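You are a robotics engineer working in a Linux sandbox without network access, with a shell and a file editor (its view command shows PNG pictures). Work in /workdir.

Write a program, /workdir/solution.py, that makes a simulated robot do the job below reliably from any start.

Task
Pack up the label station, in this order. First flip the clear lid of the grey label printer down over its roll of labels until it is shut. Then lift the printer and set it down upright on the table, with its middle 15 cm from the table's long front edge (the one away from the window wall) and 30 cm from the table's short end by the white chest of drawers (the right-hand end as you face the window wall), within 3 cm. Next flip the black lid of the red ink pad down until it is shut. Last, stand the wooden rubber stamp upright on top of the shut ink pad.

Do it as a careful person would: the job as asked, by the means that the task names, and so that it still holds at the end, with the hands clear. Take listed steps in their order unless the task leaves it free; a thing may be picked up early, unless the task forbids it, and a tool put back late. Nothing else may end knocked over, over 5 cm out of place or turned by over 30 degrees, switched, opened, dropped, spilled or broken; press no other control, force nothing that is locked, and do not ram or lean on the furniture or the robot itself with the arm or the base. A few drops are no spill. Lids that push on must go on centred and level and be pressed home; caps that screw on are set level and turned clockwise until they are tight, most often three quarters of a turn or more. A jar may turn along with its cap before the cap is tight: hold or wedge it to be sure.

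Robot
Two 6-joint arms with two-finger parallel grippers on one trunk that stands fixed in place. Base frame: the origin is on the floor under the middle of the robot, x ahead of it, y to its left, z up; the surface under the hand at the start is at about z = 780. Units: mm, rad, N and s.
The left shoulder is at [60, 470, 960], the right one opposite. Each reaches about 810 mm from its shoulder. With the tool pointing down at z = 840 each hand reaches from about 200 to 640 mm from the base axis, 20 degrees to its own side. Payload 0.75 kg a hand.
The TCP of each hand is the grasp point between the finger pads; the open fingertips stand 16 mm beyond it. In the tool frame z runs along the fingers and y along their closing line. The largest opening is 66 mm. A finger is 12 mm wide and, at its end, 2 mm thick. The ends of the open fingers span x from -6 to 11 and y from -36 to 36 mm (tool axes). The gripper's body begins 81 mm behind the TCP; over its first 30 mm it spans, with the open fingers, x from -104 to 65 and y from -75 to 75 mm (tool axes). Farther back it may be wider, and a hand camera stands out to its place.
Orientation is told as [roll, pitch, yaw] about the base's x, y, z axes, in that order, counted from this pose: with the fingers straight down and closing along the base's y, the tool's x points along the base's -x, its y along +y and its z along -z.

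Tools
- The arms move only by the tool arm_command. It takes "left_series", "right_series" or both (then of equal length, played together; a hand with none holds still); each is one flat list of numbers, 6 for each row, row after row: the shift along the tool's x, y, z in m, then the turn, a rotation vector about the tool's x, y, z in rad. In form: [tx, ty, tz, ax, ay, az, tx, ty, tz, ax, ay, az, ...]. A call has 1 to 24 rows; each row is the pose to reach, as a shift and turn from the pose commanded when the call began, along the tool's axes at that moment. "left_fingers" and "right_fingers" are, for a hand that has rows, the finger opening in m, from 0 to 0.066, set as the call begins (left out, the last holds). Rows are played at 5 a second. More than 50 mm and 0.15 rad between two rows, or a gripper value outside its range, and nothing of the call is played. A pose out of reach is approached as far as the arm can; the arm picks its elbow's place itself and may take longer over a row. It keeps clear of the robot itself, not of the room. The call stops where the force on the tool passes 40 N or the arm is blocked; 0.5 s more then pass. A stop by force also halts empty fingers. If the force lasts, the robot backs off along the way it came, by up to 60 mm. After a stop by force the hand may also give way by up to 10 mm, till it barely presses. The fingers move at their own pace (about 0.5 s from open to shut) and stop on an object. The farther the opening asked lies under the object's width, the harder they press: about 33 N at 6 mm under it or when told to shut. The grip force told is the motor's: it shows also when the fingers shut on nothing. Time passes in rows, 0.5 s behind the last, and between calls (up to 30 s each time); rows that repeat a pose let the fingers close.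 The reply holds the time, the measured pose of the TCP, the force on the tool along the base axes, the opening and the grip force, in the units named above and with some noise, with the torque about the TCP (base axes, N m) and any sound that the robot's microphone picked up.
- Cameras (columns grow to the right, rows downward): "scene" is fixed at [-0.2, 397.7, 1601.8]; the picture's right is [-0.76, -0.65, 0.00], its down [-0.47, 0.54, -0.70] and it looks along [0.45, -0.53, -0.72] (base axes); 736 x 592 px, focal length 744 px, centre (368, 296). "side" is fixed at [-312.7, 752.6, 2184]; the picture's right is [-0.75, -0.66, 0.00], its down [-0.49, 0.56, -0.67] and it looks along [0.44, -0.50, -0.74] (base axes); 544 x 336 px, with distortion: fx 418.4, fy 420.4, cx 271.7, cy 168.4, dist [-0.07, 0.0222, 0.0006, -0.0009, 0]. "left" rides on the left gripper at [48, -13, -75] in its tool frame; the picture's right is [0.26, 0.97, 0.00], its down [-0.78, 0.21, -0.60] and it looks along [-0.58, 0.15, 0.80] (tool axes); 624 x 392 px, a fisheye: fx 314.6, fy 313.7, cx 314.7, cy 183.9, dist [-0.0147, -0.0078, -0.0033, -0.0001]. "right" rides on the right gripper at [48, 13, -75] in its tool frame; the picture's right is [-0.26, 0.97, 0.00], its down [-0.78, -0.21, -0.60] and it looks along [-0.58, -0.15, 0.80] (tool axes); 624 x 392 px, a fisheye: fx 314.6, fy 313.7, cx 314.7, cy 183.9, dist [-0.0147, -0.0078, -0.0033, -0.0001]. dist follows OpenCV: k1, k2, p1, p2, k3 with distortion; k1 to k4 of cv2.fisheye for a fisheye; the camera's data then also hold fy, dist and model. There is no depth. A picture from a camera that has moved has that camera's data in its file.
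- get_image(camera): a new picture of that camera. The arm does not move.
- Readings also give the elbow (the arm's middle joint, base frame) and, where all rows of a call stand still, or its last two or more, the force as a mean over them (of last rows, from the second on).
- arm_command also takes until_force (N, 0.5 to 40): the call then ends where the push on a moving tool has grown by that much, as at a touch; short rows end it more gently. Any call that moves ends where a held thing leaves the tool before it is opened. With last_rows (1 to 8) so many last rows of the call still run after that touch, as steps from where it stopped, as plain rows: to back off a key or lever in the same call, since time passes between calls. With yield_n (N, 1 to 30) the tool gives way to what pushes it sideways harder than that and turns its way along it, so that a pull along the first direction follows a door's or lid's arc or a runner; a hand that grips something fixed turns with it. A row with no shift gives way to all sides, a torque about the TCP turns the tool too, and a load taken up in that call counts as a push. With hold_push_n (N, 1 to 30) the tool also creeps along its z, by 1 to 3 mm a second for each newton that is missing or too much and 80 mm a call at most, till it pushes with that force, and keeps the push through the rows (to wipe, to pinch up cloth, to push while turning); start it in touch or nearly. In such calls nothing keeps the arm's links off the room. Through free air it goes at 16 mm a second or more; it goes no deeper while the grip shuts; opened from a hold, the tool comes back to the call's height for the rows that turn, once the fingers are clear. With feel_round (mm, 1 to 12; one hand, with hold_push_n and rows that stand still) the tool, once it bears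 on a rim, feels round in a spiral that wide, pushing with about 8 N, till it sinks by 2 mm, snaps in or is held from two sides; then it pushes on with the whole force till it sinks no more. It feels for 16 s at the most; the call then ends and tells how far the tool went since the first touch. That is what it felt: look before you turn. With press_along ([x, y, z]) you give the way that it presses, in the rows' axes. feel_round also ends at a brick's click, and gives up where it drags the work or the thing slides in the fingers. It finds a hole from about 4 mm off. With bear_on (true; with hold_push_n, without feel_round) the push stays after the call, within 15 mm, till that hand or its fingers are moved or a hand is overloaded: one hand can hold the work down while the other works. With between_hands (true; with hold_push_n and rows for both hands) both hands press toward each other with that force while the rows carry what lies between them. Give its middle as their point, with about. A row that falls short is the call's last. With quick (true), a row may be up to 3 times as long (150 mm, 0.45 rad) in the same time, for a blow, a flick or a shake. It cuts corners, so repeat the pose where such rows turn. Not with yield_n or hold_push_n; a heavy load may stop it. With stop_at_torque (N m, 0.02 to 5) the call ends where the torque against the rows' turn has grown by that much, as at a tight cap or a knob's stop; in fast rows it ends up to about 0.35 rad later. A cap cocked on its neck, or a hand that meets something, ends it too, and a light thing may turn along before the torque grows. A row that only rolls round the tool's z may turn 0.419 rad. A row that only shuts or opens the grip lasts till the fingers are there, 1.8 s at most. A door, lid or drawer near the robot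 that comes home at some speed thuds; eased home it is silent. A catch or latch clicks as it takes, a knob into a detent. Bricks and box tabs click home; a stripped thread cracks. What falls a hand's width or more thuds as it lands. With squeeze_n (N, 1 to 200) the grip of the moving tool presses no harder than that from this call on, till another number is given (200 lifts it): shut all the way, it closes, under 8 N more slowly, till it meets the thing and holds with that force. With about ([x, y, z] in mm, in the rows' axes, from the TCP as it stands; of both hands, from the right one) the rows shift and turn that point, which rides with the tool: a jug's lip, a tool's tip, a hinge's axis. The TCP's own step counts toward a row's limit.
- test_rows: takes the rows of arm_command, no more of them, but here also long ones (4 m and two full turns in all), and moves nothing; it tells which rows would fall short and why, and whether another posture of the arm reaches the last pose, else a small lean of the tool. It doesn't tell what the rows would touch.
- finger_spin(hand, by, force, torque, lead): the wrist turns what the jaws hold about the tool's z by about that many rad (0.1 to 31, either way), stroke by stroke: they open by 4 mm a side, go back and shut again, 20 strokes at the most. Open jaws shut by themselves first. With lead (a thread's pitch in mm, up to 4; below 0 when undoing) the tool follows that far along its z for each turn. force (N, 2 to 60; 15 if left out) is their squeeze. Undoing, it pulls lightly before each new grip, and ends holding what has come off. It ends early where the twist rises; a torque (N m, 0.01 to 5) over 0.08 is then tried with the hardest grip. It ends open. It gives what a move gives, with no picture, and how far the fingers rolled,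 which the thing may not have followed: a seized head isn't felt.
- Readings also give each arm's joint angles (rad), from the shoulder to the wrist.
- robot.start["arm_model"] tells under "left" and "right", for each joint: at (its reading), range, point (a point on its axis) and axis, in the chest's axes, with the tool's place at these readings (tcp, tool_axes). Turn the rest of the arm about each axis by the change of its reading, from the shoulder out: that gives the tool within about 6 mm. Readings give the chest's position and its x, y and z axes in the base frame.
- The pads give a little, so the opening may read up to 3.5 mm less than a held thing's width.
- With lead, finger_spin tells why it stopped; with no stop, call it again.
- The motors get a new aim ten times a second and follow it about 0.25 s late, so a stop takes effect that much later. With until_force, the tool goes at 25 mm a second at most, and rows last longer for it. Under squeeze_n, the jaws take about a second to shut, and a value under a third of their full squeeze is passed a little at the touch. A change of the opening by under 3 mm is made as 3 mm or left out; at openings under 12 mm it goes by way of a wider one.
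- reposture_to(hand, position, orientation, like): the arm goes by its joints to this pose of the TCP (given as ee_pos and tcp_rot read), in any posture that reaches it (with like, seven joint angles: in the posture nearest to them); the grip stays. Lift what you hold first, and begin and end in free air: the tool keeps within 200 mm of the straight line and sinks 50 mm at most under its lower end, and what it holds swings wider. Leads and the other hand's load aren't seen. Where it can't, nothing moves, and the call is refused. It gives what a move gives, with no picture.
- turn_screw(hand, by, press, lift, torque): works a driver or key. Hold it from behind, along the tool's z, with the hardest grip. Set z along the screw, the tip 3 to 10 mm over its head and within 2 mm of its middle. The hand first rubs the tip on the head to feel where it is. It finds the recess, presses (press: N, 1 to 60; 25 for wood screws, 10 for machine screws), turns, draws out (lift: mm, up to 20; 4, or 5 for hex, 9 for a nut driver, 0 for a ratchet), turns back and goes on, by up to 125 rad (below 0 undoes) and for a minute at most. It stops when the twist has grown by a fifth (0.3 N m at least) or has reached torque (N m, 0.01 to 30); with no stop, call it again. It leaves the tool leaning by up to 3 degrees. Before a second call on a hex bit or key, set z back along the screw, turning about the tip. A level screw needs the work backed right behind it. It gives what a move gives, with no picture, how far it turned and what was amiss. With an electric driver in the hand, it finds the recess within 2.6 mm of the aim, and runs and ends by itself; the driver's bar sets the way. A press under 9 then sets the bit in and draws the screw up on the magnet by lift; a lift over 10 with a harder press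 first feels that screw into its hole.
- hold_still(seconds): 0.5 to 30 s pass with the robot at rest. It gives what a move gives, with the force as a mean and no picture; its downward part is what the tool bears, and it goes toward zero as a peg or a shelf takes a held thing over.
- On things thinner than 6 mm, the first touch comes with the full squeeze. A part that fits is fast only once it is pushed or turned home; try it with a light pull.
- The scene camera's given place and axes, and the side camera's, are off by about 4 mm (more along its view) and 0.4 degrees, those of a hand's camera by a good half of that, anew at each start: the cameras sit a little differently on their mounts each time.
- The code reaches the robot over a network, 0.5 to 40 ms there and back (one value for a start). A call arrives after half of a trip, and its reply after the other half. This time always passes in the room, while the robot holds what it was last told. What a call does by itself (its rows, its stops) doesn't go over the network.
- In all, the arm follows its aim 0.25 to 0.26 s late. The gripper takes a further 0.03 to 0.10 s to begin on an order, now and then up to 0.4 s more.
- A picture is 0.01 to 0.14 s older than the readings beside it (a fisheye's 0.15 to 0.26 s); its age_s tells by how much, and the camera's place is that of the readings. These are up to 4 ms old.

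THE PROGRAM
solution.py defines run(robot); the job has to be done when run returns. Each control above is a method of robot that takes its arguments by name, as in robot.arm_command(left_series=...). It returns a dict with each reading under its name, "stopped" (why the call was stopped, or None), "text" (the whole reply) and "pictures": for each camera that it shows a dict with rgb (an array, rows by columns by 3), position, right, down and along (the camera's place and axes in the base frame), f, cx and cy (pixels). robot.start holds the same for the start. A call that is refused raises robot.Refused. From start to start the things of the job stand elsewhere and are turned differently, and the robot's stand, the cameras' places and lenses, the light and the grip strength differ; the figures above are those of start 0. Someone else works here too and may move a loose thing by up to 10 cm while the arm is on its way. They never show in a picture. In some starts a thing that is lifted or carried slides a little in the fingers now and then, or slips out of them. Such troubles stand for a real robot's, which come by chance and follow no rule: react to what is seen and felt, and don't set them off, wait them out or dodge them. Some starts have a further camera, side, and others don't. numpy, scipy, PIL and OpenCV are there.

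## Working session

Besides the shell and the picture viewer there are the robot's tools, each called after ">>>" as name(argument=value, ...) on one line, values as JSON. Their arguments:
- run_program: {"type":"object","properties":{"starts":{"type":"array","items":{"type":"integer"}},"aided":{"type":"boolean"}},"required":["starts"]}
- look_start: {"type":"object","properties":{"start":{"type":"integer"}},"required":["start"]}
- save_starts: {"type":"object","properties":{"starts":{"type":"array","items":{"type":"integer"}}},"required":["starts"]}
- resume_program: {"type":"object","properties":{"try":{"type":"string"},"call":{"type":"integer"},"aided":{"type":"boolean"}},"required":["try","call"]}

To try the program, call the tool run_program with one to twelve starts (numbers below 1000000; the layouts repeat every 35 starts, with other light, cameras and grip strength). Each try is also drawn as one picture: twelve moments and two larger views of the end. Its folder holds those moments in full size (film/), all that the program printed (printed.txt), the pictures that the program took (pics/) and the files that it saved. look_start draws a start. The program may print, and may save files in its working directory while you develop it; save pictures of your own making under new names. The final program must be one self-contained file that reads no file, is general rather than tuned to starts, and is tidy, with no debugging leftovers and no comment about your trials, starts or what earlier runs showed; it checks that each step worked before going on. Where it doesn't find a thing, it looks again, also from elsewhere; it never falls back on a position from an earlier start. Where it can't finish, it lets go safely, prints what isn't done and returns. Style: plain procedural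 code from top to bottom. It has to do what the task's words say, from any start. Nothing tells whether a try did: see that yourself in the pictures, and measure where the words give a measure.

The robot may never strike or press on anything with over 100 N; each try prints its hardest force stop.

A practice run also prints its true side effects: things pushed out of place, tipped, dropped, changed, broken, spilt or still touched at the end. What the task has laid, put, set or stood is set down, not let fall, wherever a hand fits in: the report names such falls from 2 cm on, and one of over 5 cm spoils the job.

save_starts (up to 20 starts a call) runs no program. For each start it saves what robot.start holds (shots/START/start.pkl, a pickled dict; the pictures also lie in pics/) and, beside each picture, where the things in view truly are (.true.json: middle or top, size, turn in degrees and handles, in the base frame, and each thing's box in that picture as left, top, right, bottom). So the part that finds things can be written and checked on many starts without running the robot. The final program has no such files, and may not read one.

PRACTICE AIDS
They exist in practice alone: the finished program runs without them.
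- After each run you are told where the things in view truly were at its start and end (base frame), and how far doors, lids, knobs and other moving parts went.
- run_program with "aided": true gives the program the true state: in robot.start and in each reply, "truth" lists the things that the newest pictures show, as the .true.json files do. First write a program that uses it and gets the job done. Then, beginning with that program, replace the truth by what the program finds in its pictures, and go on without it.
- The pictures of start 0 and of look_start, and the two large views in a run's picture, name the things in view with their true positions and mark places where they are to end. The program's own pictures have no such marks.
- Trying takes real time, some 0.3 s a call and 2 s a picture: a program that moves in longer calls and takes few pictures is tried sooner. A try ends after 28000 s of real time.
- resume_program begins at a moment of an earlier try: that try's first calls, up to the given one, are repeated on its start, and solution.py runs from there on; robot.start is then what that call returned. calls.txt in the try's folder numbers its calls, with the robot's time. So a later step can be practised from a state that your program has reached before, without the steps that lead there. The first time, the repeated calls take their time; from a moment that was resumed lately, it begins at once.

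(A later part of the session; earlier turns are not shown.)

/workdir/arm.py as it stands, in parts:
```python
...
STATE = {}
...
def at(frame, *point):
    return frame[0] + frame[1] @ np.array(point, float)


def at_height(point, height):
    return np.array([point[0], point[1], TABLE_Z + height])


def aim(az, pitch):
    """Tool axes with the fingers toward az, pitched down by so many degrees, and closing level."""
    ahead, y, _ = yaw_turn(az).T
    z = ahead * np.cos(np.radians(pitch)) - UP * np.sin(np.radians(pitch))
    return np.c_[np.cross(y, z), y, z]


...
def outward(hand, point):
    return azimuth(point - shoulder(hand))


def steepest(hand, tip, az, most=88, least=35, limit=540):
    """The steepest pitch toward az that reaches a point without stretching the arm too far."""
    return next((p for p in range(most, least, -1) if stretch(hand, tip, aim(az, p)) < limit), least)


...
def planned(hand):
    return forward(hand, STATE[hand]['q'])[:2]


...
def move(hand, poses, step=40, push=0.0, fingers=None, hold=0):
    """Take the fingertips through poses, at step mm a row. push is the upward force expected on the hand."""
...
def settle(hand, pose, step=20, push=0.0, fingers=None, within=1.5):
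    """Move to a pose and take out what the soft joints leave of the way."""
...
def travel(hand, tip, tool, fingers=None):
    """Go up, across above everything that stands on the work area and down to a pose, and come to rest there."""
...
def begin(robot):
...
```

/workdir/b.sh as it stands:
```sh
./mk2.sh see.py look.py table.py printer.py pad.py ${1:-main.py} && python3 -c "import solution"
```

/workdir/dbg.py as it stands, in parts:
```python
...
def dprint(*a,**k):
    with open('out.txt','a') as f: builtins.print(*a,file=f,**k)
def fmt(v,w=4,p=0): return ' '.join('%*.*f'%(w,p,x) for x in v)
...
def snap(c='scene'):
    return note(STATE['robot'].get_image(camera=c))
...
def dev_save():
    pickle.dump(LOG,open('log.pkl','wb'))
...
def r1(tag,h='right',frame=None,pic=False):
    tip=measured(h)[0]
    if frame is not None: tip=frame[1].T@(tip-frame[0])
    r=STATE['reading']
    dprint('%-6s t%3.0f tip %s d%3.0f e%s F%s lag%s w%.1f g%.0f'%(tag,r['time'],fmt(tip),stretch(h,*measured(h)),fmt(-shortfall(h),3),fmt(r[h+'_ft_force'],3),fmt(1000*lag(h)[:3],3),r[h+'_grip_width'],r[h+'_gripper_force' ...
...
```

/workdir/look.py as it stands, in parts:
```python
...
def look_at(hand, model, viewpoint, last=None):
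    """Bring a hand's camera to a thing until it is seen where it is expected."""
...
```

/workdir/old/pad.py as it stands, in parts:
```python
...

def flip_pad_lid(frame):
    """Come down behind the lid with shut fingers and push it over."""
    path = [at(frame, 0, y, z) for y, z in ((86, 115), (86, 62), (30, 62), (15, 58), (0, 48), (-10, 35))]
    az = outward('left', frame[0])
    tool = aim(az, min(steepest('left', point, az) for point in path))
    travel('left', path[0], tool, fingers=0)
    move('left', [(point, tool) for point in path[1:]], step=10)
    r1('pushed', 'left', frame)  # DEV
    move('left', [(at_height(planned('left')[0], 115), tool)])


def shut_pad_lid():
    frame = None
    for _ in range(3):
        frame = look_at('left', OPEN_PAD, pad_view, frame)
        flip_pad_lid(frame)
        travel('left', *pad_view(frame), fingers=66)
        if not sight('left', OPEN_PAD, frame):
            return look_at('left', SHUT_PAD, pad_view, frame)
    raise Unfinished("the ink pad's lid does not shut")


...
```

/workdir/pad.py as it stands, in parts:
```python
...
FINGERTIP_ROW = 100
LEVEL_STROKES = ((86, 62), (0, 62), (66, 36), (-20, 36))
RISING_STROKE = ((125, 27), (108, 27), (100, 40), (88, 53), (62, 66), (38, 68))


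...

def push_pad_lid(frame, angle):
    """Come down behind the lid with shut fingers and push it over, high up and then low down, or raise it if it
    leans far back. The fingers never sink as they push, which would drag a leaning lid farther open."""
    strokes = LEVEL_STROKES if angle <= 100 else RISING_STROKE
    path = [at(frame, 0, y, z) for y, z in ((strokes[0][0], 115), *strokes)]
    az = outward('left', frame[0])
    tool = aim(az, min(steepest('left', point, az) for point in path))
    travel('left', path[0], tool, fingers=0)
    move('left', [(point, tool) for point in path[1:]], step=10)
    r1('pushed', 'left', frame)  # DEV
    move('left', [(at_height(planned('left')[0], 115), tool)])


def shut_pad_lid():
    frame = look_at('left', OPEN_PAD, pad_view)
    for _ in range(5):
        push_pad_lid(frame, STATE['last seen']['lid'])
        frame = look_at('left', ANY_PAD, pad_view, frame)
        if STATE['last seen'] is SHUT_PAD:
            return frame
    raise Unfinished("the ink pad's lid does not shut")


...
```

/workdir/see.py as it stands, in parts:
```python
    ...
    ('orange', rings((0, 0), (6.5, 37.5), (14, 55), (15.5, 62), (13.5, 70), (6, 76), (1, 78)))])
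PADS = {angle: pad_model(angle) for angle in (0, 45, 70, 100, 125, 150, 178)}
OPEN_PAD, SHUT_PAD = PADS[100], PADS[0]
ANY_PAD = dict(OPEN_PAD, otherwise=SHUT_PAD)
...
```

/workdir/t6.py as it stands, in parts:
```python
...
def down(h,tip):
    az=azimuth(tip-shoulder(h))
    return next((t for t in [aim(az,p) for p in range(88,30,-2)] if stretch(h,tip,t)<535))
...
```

```bash
cd /workdir; for d in runs/056_*; do echo $d; grep -v "mount\|none" $d/out.txt | cut -c1-110; done
```

```text
runs/056_start0
  t  6 scene pad     q0.91 at  382   90  780 yaw -138 lean 0.0 lid 100/100 | true  389   82 yaw -139 tilt 0
  t 10 left  pad     q0.95 at  397   82  776 yaw -143 lean 3.9 lid 100/100 | true  389   82 yaw -139 tilt 0 ze
  t 12 left  pad     q0.95 at  388   78  778 yaw -138 lean 2.2 lid 100/100 | true  389   82 yaw -139 tilt 0 ze
opened pad (' 389   82  787', -139.0, 0) lid 178.0
  t 27 scene pad     q0.89 at  383   89  780 yaw -140 lean 0.0 lid 100/178 | true  389   82 yaw -139 tilt 0
  t 31 left  pad     q0.91 at  383   77  778 yaw -139 lean 3.2 lid 178/178 | true  389   82 yaw -139 tilt 0 ze
pushed t 45 tip    1   41   77 d443 e  1  -3   9 F 10 -14  -4 lag -1  26  -6 w0.0 g25 
  t 48 left  pad     q0.92 at  379   82  778 yaw -139 lean 1.6 lid 178/178 | true  389   82 yaw -139 tilt 0 ze
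pushed t 63 tip    1   41   78 d444 e  1  -3  10 F 11 -13  -4 lag -0  27 -10 w0.0 g26 
  t 67 left  pad     q0.92 at  377   84  779 yaw -139 lean 1.5 lid 178/178 | true  389   82 yaw -139 tilt 0 ze
pushed t 82 tip    1   41   76 d444 e  1  -3   8 F 12 -13  -4 lag -0  31 -10 w0.0 g24 
  t 86 left  pad     q0.92 at  375   82  779 yaw -139 lean 1.0 lid 178/178 | true  389   82 yaw -139 tilt 0 ze
pushed t101 tip   -1   42   78 d448 e  4  -3  10 F 11 -14  -4 lag -3  30 -18 w0.0 g22 
  t105 left  pad     q0.92 at  374   83  779 yaw -139 lean 0.7 lid 178/178 | true  389   82 yaw -139 tilt 0 ze
pushed t120 tip   -0   41   77 d446 e  2  -2   9 F 12 -12  -4 lag  1  28  -8 w0.0 g26 
  t124 left  pad     q0.92 at  374   84  779 yaw -139 lean 0.4 lid 178/178 | true  389   82 yaw -139 tilt 0 ze
UNFINISHED the ink pad's lid does not shut
runs/056_start12
  t  6 scene pad     q0.62 at  380  198  780 yaw   64 lean 0.0 lid 100/100 | true  389  192 yaw 63 tilt 0
  t  9 left  pad     q0.75 at  384  190  774 yaw   59 lean 1.2 lid 100/100 | true  389  192 yaw 63 tilt 0 zero
  t 11 left  pad     q0.86 at  397  192  778 yaw   63 lean 2.0 lid 100/100 | true  389  192 yaw 63 tilt 0 zero
opened pad (' 389  192  787', 63.0, 0) lid 178.0
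  t 25 side  pad     q0.21 at  381  193  780 yaw   70 lean 0.0 lid 100/178 | true  389  192 yaw 63 tilt 0
  t 28 side  pad     q0.21 at  381  193  780 yaw   70 lean 0.0 lid 100/178 | true  389  192 yaw 63 tilt 0
  t 33 left  pad     q0.59 at  395  198  780 yaw   63 lean 1.3 lid 150/178 | true  389  192 yaw 63 tilt 0 zero
  t 36 left  pad     q0.58 at  398  200  780 yaw   63 lean 2.9 lid 178/178 | true  389  192 yaw 63 tilt 0 zero
pushed t 44 tip   -3   34   77 d404 e  2  -5   9 F-12   9   1 lag  5 -12   3 w0.0 g16 
  t 47 left  pad     q0.58 at  401  203  780 yaw   63 lean 2.0 lid 178/178 | true  389  192 yaw 63 tilt 0 zero
pushed t 55 tip   -2   35   77 d405 e  1  -3   9 F-11   8   0 lag  2 -15   8 w0.0 g17 
  t 58 left  pad     q0.57 at  402  204  783 yaw   62 lean 1.6 lid 178/178 | true  389  192 yaw 63 tilt 0 zero
pushed t 66 tip   -2   34   76 d406 e  2  -4   8 F-13   9  -0 lag  3 -13   7 w0.0 g16 
  t 68 left  pad     q0.57 at  405  204  780 yaw   63 lean 1.4 lid 178/178 | true  389  192 yaw 63 tilt 0 zero
pushed t 76 tip   -2   36   76 d406 e  1  -3   8 F-12  10  -1 lag  1 -17  14 w0.0 g17 
  t 79 left  pad     q0.57 at  407  203  780 yaw   62 lean 0.5 lid 178/178 | true  389  192 yaw 63 tilt 0 zero
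pushed t 87 tip   -2   34   76 d409 e  2  -3   8 F-12   9  -1 lag  2 -11   5 w0.0 g17 
  t 90 left  pad     q0.57 at  407  203  780 yaw   63 lean 0.6 lid 178/178 | true  389  192 yaw 63 tilt 0 zero
UNFINISHED the ink pad's lid does not shut
runs/056_start2
  t  6 scene pad     q0.83 at  315  181  780 yaw  -57 lean 0.0 lid 100/100 | true  323  187 yaw -56 tilt 0
  t  9 left  pad     q0.94 at  316  175  779 yaw  -53 lean 3.0 lid 100/100 | true  323  187 yaw -56 tilt 0 zer
opened pad (' 323  187  787', -56.0, 0) lid 178.0
  t 23 scene pad     q0.63 at  317  180  780 yaw  -56 lean 0.0 lid 100/178 | true  323  187 yaw -56 tilt 0
  t 26 left  pad     q0.93 at  319  184  780 yaw  -57 lean 1.4 lid 178/178 | true  323  187 yaw -56 tilt 0 zer
pushed t 34 tip    2   39   71 d399 e  2  -1   3 F 13 -10  -4 lag -1  28  -6 w0.0 g26 
  t 37 left  pad     q0.94 at  320  188  781 yaw  -57 lean 1.2 lid 178/178 | true  323  187 yaw -56 tilt 0 zer
pushed t 46 tip    2   40   71 d397 e  3  -0   3 F 15 -11  -4 lag -4  26  -6 w0.0 g24 
  t 49 left  pad     q0.94 at  320  191  781 yaw  -57 lean 1.0 lid 178/178 | true  323  187 yaw -56 tilt 0 zer
pushed t 57 tip    2   40   72 d397 e  3  -1   4 F 14 -11  -3 lag -5  26  -8 w0.0 g26 
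  t 60 left  pad     q0.94 at  320  193  781 yaw  -56 lean 0.3 lid 178/178 | true  323  187 yaw -56 tilt 0 zer
pushed t 68 tip    3   40   71 d397 e  4  -1   3 F 14 -11  -4 lag -2  29  -9 w0.0 g26 
  t 71 left  pad     q0.93 at  320  192  781 yaw  -57 lean 1.0 lid 178/178 | true  323  187 yaw -56 tilt 0 zer
pushed t 79 tip    3   40   72 d396 e  3  -1   4 F 15 -11  -4 lag -4  26  -7 w0.0 g26 
  t 82 left  pad     q0.94 at  321  193  781 yaw  -56 lean 0.7 lid 178/178 | true  323  187 yaw -56 tilt 0 zer
UNFINISHED the ink pad's lid does not shut
runs/056_start24
  t  6 scene pad     q0.79 at  442  108  780 yaw  117 lean 0.0 lid 100/100 | true  446   94 yaw 118 tilt 0
  t 10 left  pad     q0.59 at  448   88  780 yaw  121 lean 1.5 lid 100/100 | true  446   94 yaw 118 tilt 0 zer
  t 12 left  pad     q0.62 at  448   87  781 yaw  117 lean 1.0 lid 100/100 | true  446   94 yaw 118 tilt 0 zer
opened pad (' 446   94  787', 118.0, 0) lid 178.0
  t 27 scene pad     q0.61 at  415   88  780 yaw  132 lean 0.0 lid 100/178 | true  446   94 yaw 118 tilt 0
  t 31 left  pad     q0.90 at  449   83  780 yaw  117 lean 2.6 lid 178/178 | true  446   94 yaw 118 tilt 0 zer
  t 33 left  pad     q0.74 at  456   86  778 yaw  117 lean 0.9 lid 178/178 | true  446   94 yaw 118 tilt 0 zer
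pushed t 45 tip   -3   37   79 d537 e  2  -2  11 F-16  18  -2 lag  1 -12  10 w0.0 g26 
  t 48 left  pad     q0.76 at  454   87  780 yaw  117 lean 0.5 lid 178/178 | true  446   94 yaw 118 tilt 0 zer
pushed t 60 tip   -3   38   79 d539 e  2  -3  11 F-16  19  -1 lag  2  -9   3 w0.0 g23 
  t 63 left  pad     q0.76 at  455   87  779 yaw  117 lean 0.6 lid 178/178 | true  446   94 yaw 118 tilt 0 zer
pushed t 74 tip   -3   38   78 d537 e  1  -3  10 F-17  17  -1 lag  1  -9   8 w0.0 g23 
  t 77 left  pad     q0.76 at  455   88  779 yaw  117 lean 1.0 lid 178/178 | true  446   94 yaw 118 tilt 0 zer
pushed t 89 tip   -4   37   79 d541 e  3  -3  11 F-17  17  -1 lag  2  -5  -3 w0.0 g26 
  t 92 left  pad     q0.76 at  454   90  780 yaw  117 lean 0.8 lid 178/178 | true  446   94 yaw 118 tilt 0 zer
pushed t104 tip   -3   37   79 d541 e  2  -2  11 F-17  17  -1 lag -0 -11   8 w0.0 g26 
  t108 left  pad     q0.76 at  455   89  781 yaw  117 lean 0.7 lid 178/178 | true  446   94 yaw 118 tilt 0 zer
UNFINISHED the ink pad's lid does not shut
```

```bash
cd /workdir; for s in 0 2 12 24; do echo $s; awk '$2>17 && $2<30' runs/056_start$s/calls.txt | tr '\n' ';'; echo; done
cat > m_p.py <<'EOF'
def show(tag,frame):
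    T={t['name']:t for t in snap('scene').get('truth',[])+snap('left').get('truth',[])}
    p,l=T.get('ink pad'),T.get('ink pad lid')
    r1(tag,'left',frame)
    dprint('    pad',p and fmt(frame[1].T@(np.array(p['centre'])-frame[0])),p and (p['yaw'],p['tilt']),'lid',l and l['now'])
def run(robot):
    robot.start['pictures']={'scene':0}
    begin(robot)
    try:
        frame = look_at('left', OPEN_PAD, pad_view)
        for k in range(2):
            if STATE['last seen']['lid']<=100: break
            az = outward('left', frame[0])
            pts=[at(frame,0,y,z) for y,z in ((135,115),(135,-3),(108,-3),(96,17),(80,38),(58,56),(25,66))]
            tool = aim(az, min(steepest('left', point, az) for point in pts))
            travel('left', pts[0], tool, fingers=0)
            settle('left',(at_height(pts[1],12),tool),within=2)
            move('left',[(pts[1],tool)],4); show('down',frame)
            for p in pts[2:]:
                move('left',[(p,tool)],5); show('go',frame)
            move('left', [(at_height(planned('left')[0], 115), tool)])
            frame = look_at('left', ANY_PAD, pad_view, frame)
    except Unfinished as e: dprint('UNFINISHED',e)
    dev_save()
EOF
./b.sh m_p.py
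```

```text
0
9 20.3 s arm_command;10 22.9 s arm_command;11 26.8 s arm_command;12 26.9 s get_image;13 26.9 s get_image;14 27.0 s get_image;
2
8 19.4 s arm_command;9 22.8 s arm_command;10 22.8 s get_image;11 22.8 s get_image;12 22.8 s get_image;13 26.0 s arm_command;14 26.0 s get_image;15 29.6 s arm_command;
12
9 19.7 s arm_command;10 21.8 s arm_command;11 24.9 s arm_command;12 24.9 s get_image;13 24.9 s get_image;14 24.9 s get_image;15 25.1 s get_image;16 26.8 s arm_command;17 28.3 s arm_command;18 28.3 s get_image;19 28.6 s get_image;
24
9 20.1 s arm_command;10 22.4 s arm_command;11 27.0 s arm_command;12 27.0 s get_image;13 27.0 s get_image;14 27.0 s get_image;
```

>>> resume_program(try="056_start2", call=9, aided=true)

```text
start 2: the program ran to its end; ended at 72 s after 58 calls; force stops 0; side effects: none; picture: runs/057_start2/film.png
truly, at the start (base frame, mm): printer lid middle [559.0, -88.0, 890.0], turned to 105.0 degrees (shut 0.0, open 105.0); label printer middle [411.0, -88.0, 820.0], turned -90.0 degrees; sorting table top [656.0, 308.0, 780.0], turned -90.0 degrees; ink pad lid middle [363.0, 214.0, 822.0], turned to 100.3 degrees (shut 0.0, open 178.0); rubber stamp middle [272.0, 399.0, 819.0], turned -124.0 degrees; ink pad middle [323.0, 187.0, 787.0], turned -56.0 degrees; printer power switch middle [362.0, -48.0, 859.0], turned to -12.0 degrees (shut -12.0, open 12.0)
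truly, at the end (base frame, mm): printer lid middle [559.0, -88.0, 890.0], turned to 105.0 degrees (shut 0.0, open 105.0); label printer middle [411.0, -88.0, 820.0], turned -90.0 degrees; sorting table top [656.0, 308.0, 780.0], turned -90.0 degrees; ink pad lid middle [344.0, 201.0, 784.0], turned to 178.0 degrees (shut 0.0, open 178.0); rubber stamp middle [272.0, 399.0, 819.0], turned -124.0 degrees; ink pad middle [286.0, 157.0, 787.0], turned -52.0 degrees; printer power switch middle [362.0, -48.0, 859.0], turned to -12.0 degrees (shut -12.0, open 12.0); print key middle [363.0, -128.0, 858.0], slid to -0.0 (shut 0.0, open 3.0); label roll middle [455.0, -88.0, 828.0], turned 0.0 degrees; printer lid latch middle [398.0, -133.0, 864.0], slid to -0.0 (shut 0.0, open 6.0); mailing bag middle [615.0, 291.0, 793.0], turned -164.0 degrees; parcel scale tare button middle [605.0, -51.0, 809.0], slid to -0.0 (shut 0.0, open 2.0); delivery card middle [580.0, -210.0, 780.0], turned -90.0 degrees
truly, parts that move: printer lid turns from 0 (shut) to 105 (open) degrees: 105 at the start, 105 to 105 on the way, 105 at the end; ink pad lid turns from 0 (shut) to 178 (open) degrees: 100.3 at the start, 100.3 to 178 on the way, 178 at the end; printer power switch turns from -12 (shut) to 12 (open) degrees: -12 at the start, -12 to -12 on the way, -12 at the end; printer lid latch slides from 0 (shut) to 6 (open) mm: -0 at the start, -0 to -0 on the way, -0 at the end; print key slides from 0 (shut) to 3 (open) mm: -0 at the start, -0 to -0 on the way, -0 at the end; parcel scale tare button slides from 0 (shut) to 2 (open) mm: -0 at the start, -0 to -0 on the way, -0 at the end
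```

>>> resume_program(try="056_start0", call=11, aided=true)

```text
start 0: the program ran to its end; ended at 92 s after 61 calls; force stops 0; side effects: ink pad was pushed out of place; picture: runs/058_start0/film.png
truly, at the start (base frame, mm): printer lid middle [517.0, -136.0, 890.0], turned to 105.0 degrees (shut 0.0, open 105.0); label printer middle [369.0, -136.0, 820.0], turned -90.0 degrees; sorting table top [706.0, 258.0, 780.0], turned -90.0 degrees; ink pad lid middle [421.0, 45.0, 822.0], turned to 100.3 degrees (shut 0.0, open 178.0); rubber stamp middle [492.0, 267.0, 819.0], turned 118.0 degrees; ink pad middle [389.0, 82.0, 787.0], turned -139.0 degrees; print key middle [321.0, -176.0, 858.0], slid to -0.0 (shut 0.0, open 3.0); printer lid latch middle [356.0, -181.0, 864.0], slid to -0.0 (shut 0.0, open 6.0); printer power switch middle [320.0, -96.0, 859.0], turned to -12.0 degrees (shut -12.0, open 12.0); label roll middle [413.0, -136.0, 828.0], turned 0.0 degrees; parcel scale tare button middle [655.0, -101.0, 809.0], slid to -0.0 (shut 0.0, open 2.0); delivery card middle [630.0, -260.0, 780.0], turned -90.0 degrees; mailing bag middle [665.0, 241.0, 793.0], turned -164.0 degrees
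truly, at the end (base frame, mm): printer lid middle [517.0, -136.0, 890.0], turned to 105.0 degrees (shut 0.0, open 105.0); label printer middle [369.0, -136.0, 820.0], turned -90.0 degrees; sorting table top [706.0, 258.0, 780.0], turned -90.0 degrees; ink pad lid middle [394.0, 73.0, 784.0], turned to 178.0 degrees (shut 0.0, open 178.0); rubber stamp middle [492.0, 267.0, 819.0], turned 118.0 degrees; ink pad middle [346.0, 127.0, 787.0], turned -138.0 degrees; printer power switch middle [320.0, -96.0, 859.0], turned to -12.0 degrees (shut -12.0, open 12.0); printer lid latch middle [356.0, -181.0, 864.0], slid to -0.0 (shut 0.0, open 6.0); label roll middle [413.0, -136.0, 828.0], turned 0.0 degrees; print key middle [321.0, -176.0, 858.0], slid to -0.0 (shut 0.0, open 3.0); mailing bag middle [665.0, 241.0, 793.0], turned -164.0 degrees; parcel scale tare button middle [655.0, -101.0, 809.0], slid to -0.0 (shut 0.0, open 2.0)
truly, parts that move: printer lid turns from 0 (shut) to 105 (open) degrees: 105 at the start, 105 to 105 on the way, 105 at the end; ink pad lid turns from 0 (shut) to 178 (open) degrees: 100.3 at the start, 100.3 to 178 on the way, 178 at the end; print key slides from 0 (shut) to 3 (open) mm: -0 at the start, -0 to -0 on the way, -0 at the end; printer lid latch slides from 0 (shut) to 6 (open) mm: -0 at the start, -0 to -0 on the way, -0 at the end; printer power switch turns from -12 (shut) to 12 (open) degrees: -12 at the start, -12 to -12 on the way, -12 at the end; parcel scale tare button slides from 0 (shut) to 2 (open) mm: -0 at the start, -0 to -0 on the way, -0 at the end
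```

```bash
cd /workdir; for d in runs/057_* runs/058_*; do echo $d; grep -v "mount\|none" $d/out.txt | cut -c1-110; done
```

```text
runs/057_start2
  t 23 scene pad     q0.63 at  317  180  780 yaw  -57 lean 0.0 lid 100/178 | true  323  187 yaw -56 tilt 0
  t 26 left  pad     q0.93 at  316  175  781 yaw  -53 lean 4.0 lid 178/178 | true  323  187 yaw -56 tilt 0 zer
down   t 35 tip   -0  134    2 d420 e -1  -1   5 F -4   1  15 lag -3 -30  -4 w0.0 g26 
    pad    4    1    7 (-56.0, 0) lid 178.0
go     t 36 tip    0  117    2 d409 e  7   5   5 F 17  -6  -1 lag-21   2  -9 w0.0 g26 
    pad    4   -8    7 (-56.0, 0) lid 178.0
go     t 38 tip   -2   95   13 d405 e -2   1  -4 F 14  -9  -7 lag -2  20  -2 w0.0 g26 
    pad    6  -24    7 (-54.0, 0) lid 178.0
go     t 40 tip   -0   79   35 d403 e -1  -0  -3 F 14  -9  -7 lag -4  18  -4 w0.0 g25 
    pad    6  -24    7 (-54.0, 0) lid 178.0
go     t 42 tip   -1   57   52 d399 e -1   0  -4 F 13 -10  -7 lag -2  19  -3 w0.0 g26 
    pad    6  -24    7 (-54.0, 0) lid 178.0
go     t 44 tip   -1   24   62 d394 e -1   0  -4 F 12 -10  -6 lag -1  20  -6 w0.0 g26 
    pad    6  -24    7 (-54.0, 0) lid 178.0
  t 46 left  pad     q0.91 at  301  174  780 yaw  -54 lean 0.3 lid 178/178 | true  303  171 yaw -54 tilt 0 zer
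  t 48 left  pad     q0.94 at  301  175  780 yaw  -54 lean 0.8 lid 178/178 | true  303  171 yaw -54 tilt 0 zer
down   t 58 tip   -1  134    1 d407 e -1  -0   4 F -5   3  15 lag -4 -29   2 w0.0 g24 
    pad    3   -1    7 (-54.0, 0) lid 178.0
go     t 60 tip    3  117    2 d400 e  9   3   5 F 17  -4   0 lag-19   4  -8 w0.0 g24 
    pad    3   -9    7 (-54.0, 0) lid 178.0
go     t 61 tip    1   96   15 d397 e  1  -1  -2 F 13  -9  -8 lag -4  18  -1 w0.0 g24 
    pad    4  -23    7 (-52.0, 0) lid 178.0
go     t 63 tip   -2   79   33 d396 e -2   0  -5 F  6  -4 -10 lag -2  24  -2 w0.0 g24 
    pad    4  -23    7 (-52.0, 0) lid 178.0
go     t 65 tip    1   56   54 d395 e -1  -2  -2 F 12 -10  -6 lag  1  19  -5 w0.0 g24 
    pad    4  -23    7 (-52.0, 0) lid 178.0
go     t 67 tip    1   25   63 d392 e -0  -1  -3 F 12 -11  -6 lag -3  21  -2 w0.0 g24 
    pad    4  -23    7 (-52.0, 0) lid 178.0
  t 69 left  pad     q0.93 at  286  159  779 yaw  -52 lean 0.8 lid 178/178 | true  286  157 yaw -52 tilt 0 zer
  t 72 left  pad     q0.94 at  286  160  780 yaw  -52 lean 0.7 lid 178/178 | true  286  157 yaw -52 tilt 0 zer
runs/058_start0
  t 27 scene pad     q0.89 at  383   89  780 yaw -140 lean 0.0 lid 100/178 | true  389   82 yaw -139 tilt 0
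  t 31 left  pad     q0.92 at  397   82  776 yaw -144 lean 3.2 lid 178/178 | true  389   82 yaw -139 tilt 0 ze
down   t 46 tip   -0  136    4 d524 e  0  -0   7 F-11  13  10 lag-10 -11  -7 w0.0 g26 
    pad    3    7    8 (-139.0, 2) lid 178.0
go     t 48 tip   -0  111    5 d497 e  2  -3   8 F 12 -15  -5 lag -8  31  -8 w0.0 g26 
    pad    5  -17    8 (-138.0, 2) lid 178.0
go     t 49 tip   -0   97   18 d485 e  1  -0   1 F 11 -13  -9 lag -7  40  -4 w0.0 g26 
    pad    6  -24    7 (-138.0, 0) lid 178.0
go     t 51 tip    2   80   40 d469 e -2  -1   2 F 12 -13  -8 lag -4  34  -1 w0.0 g26 
    pad    6  -24    7 (-138.0, 0) lid 178.0
go     t 53 tip    2   59   57 d451 e -1  -1   1 F 12 -14  -6 lag -5  37  -8 w0.0 g26 
    pad    6  -24    7 (-138.0, 0) lid 178.0
go     t 55 tip    2   24   67 d419 e -2  -1   1 F 10 -13  -5 lag -5  31  -4 w0.0 g26 
    pad    6  -24    7 (-138.0, 0) lid 178.0
  t 58 left  pad     q0.87 at  368  109  778 yaw -139 lean 1.6 lid 178/178 | true  368  103 yaw -138 tilt 0 ze
  t 61 left  pad     q0.92 at  367  104  778 yaw -139 lean 1.8 lid 178/178 | true  368  103 yaw -138 tilt 0 ze
down   t 77 tip    1  136    5 d521 e -0  -2   8 F -0   0  15 lag -7 -15  -7 w0.0 g26 
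    pad   -1    5    7 (-138.0, 0) lid 178.0
go     t 79 tip    1  114    5 d496 e  3  -5   8 F 13 -14  -2 lag -7  30 -16 w0.0 g26 
    pad   -1  -17    7 (-138.0, 0) lid 178.0
go     t 81 tip    2   96   14 d484 e -1  -1  -3 F 11 -14  -8 lag -7  43 -11 w0.0 g26 
    pad   -0  -28    7 (-138.0, 0) lid 178.0
go     t 83 tip    2   80   37 d469 e -1  -1  -1 F 12 -13  -7 lag -8  37  -7 w0.0 g26 
    pad   -0  -28    7 (-138.0, 0) lid 178.0
go     t 84 tip    1   58   56 d451 e -1  -1  -0 F 12 -13  -6 lag -9  35 -11 w0.0 g26 
    pad   -0  -28    7 (-138.0, 0) lid 178.0
go     t 87 tip    2   26   65 d420 e -1  -1  -1 F 11 -12  -4 lag -7  34 -12 w0.0 g26 
    pad   -0  -28    7 (-138.0, 0) lid 178.0
  t 90 left  pad     q0.85 at  342  131  780 yaw -139 lean 1.4 lid 178/178 | true  346  127 yaw -138 tilt 0 ze
  t 92 left  pad     q0.92 at  342  128  778 yaw -139 lean 1.7 lid 178/178 | true  346  127 yaw -138 tilt 0 ze
```

```bash
cd /workdir; python3 - <<'EOF'
s=open('pad.py').read()
s=s.replace("""LEVEL_STROKES = ((86, 62), (0, 62), (66, 36), (-20, 36))
RISING_STROKE = ((125, 27), (108, 27), (100, 40), (88, 53), (62, 66), (38, 68))
""","")
a=s.index("def push_pad_lid"); b=s.index("    az = outward('left', frame[0])\n    tool = aim(az, min(")
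s=s[:a]+'''def flip_pad_lid(frame):
    """Come down behind the lid with shut fingers and push it over, first high up and then low down.
    The fingers do not sink as they push, which would drag a leaning lid farther open."""
    path = [at(frame, 0, y, z) for y, z in ((86, 115), (86, 62), (0, 62), (66, 36), (-20, 36))]
'''+s[b:]
s=s.replace("push_pad_lid(frame, STATE['last seen']['lid'])","flip_pad_lid(frame)").replace("for _ in range(5):\n        flip","for _ in range(3):\n        flip")
open('pad.py','w').write(s)
s=open('see.py').read()
s=s.replace("(0, 45, 70, 100, 125, 150, 178)","(0, 45, 70, 100, 178)")
open('see.py','w').write(s)
EOF
./b.sh; cat chk.py
```

```text
import glob,re,sys,numpy as np
from lay import truth
for d in sorted(sum([glob.glob('runs/%s_*'%a) for a in sys.argv[1:]],[])):
    s=int(d.split('start')[1]); T=truth(s%35); o=[]; first={}
    L=open(d+'/out.txt').read().split('\n')
    for l in L:
        m=re.match(r'  t\s*(\d+) (\w+)\s+(\w+)\s+q(\S+) at\s+(\S+)\s+(\S+)',l)
        if m:
            n={'printer':'label printer','pad':'ink pad','stamp':'rubber stamp'}[m[3]]
            first.setdefault(n,[]).append((m[2],float(m[4]),np.array([float(m[5]),float(m[6])])))
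        if 'stopped' in l or 'reach' in l: o.append(l[6:70])
        if 'none' in l: o.append(' '.join(l.split()[1:]))
    for n,v in first.items():
        if n in T:
            e=[np.linalg.norm(p-T[n]['centre'][:2]) for c,q,p in v]
            o.append('%s %s'%(n.split()[1],' '.join('%s%.0f/%d'%(c[0],x,100*q) for (c,q,p),x in zip(v,e))))
    print(s,'hops',sum(l.startswith('hop') for l in L),'|',' | '.join(o))
```

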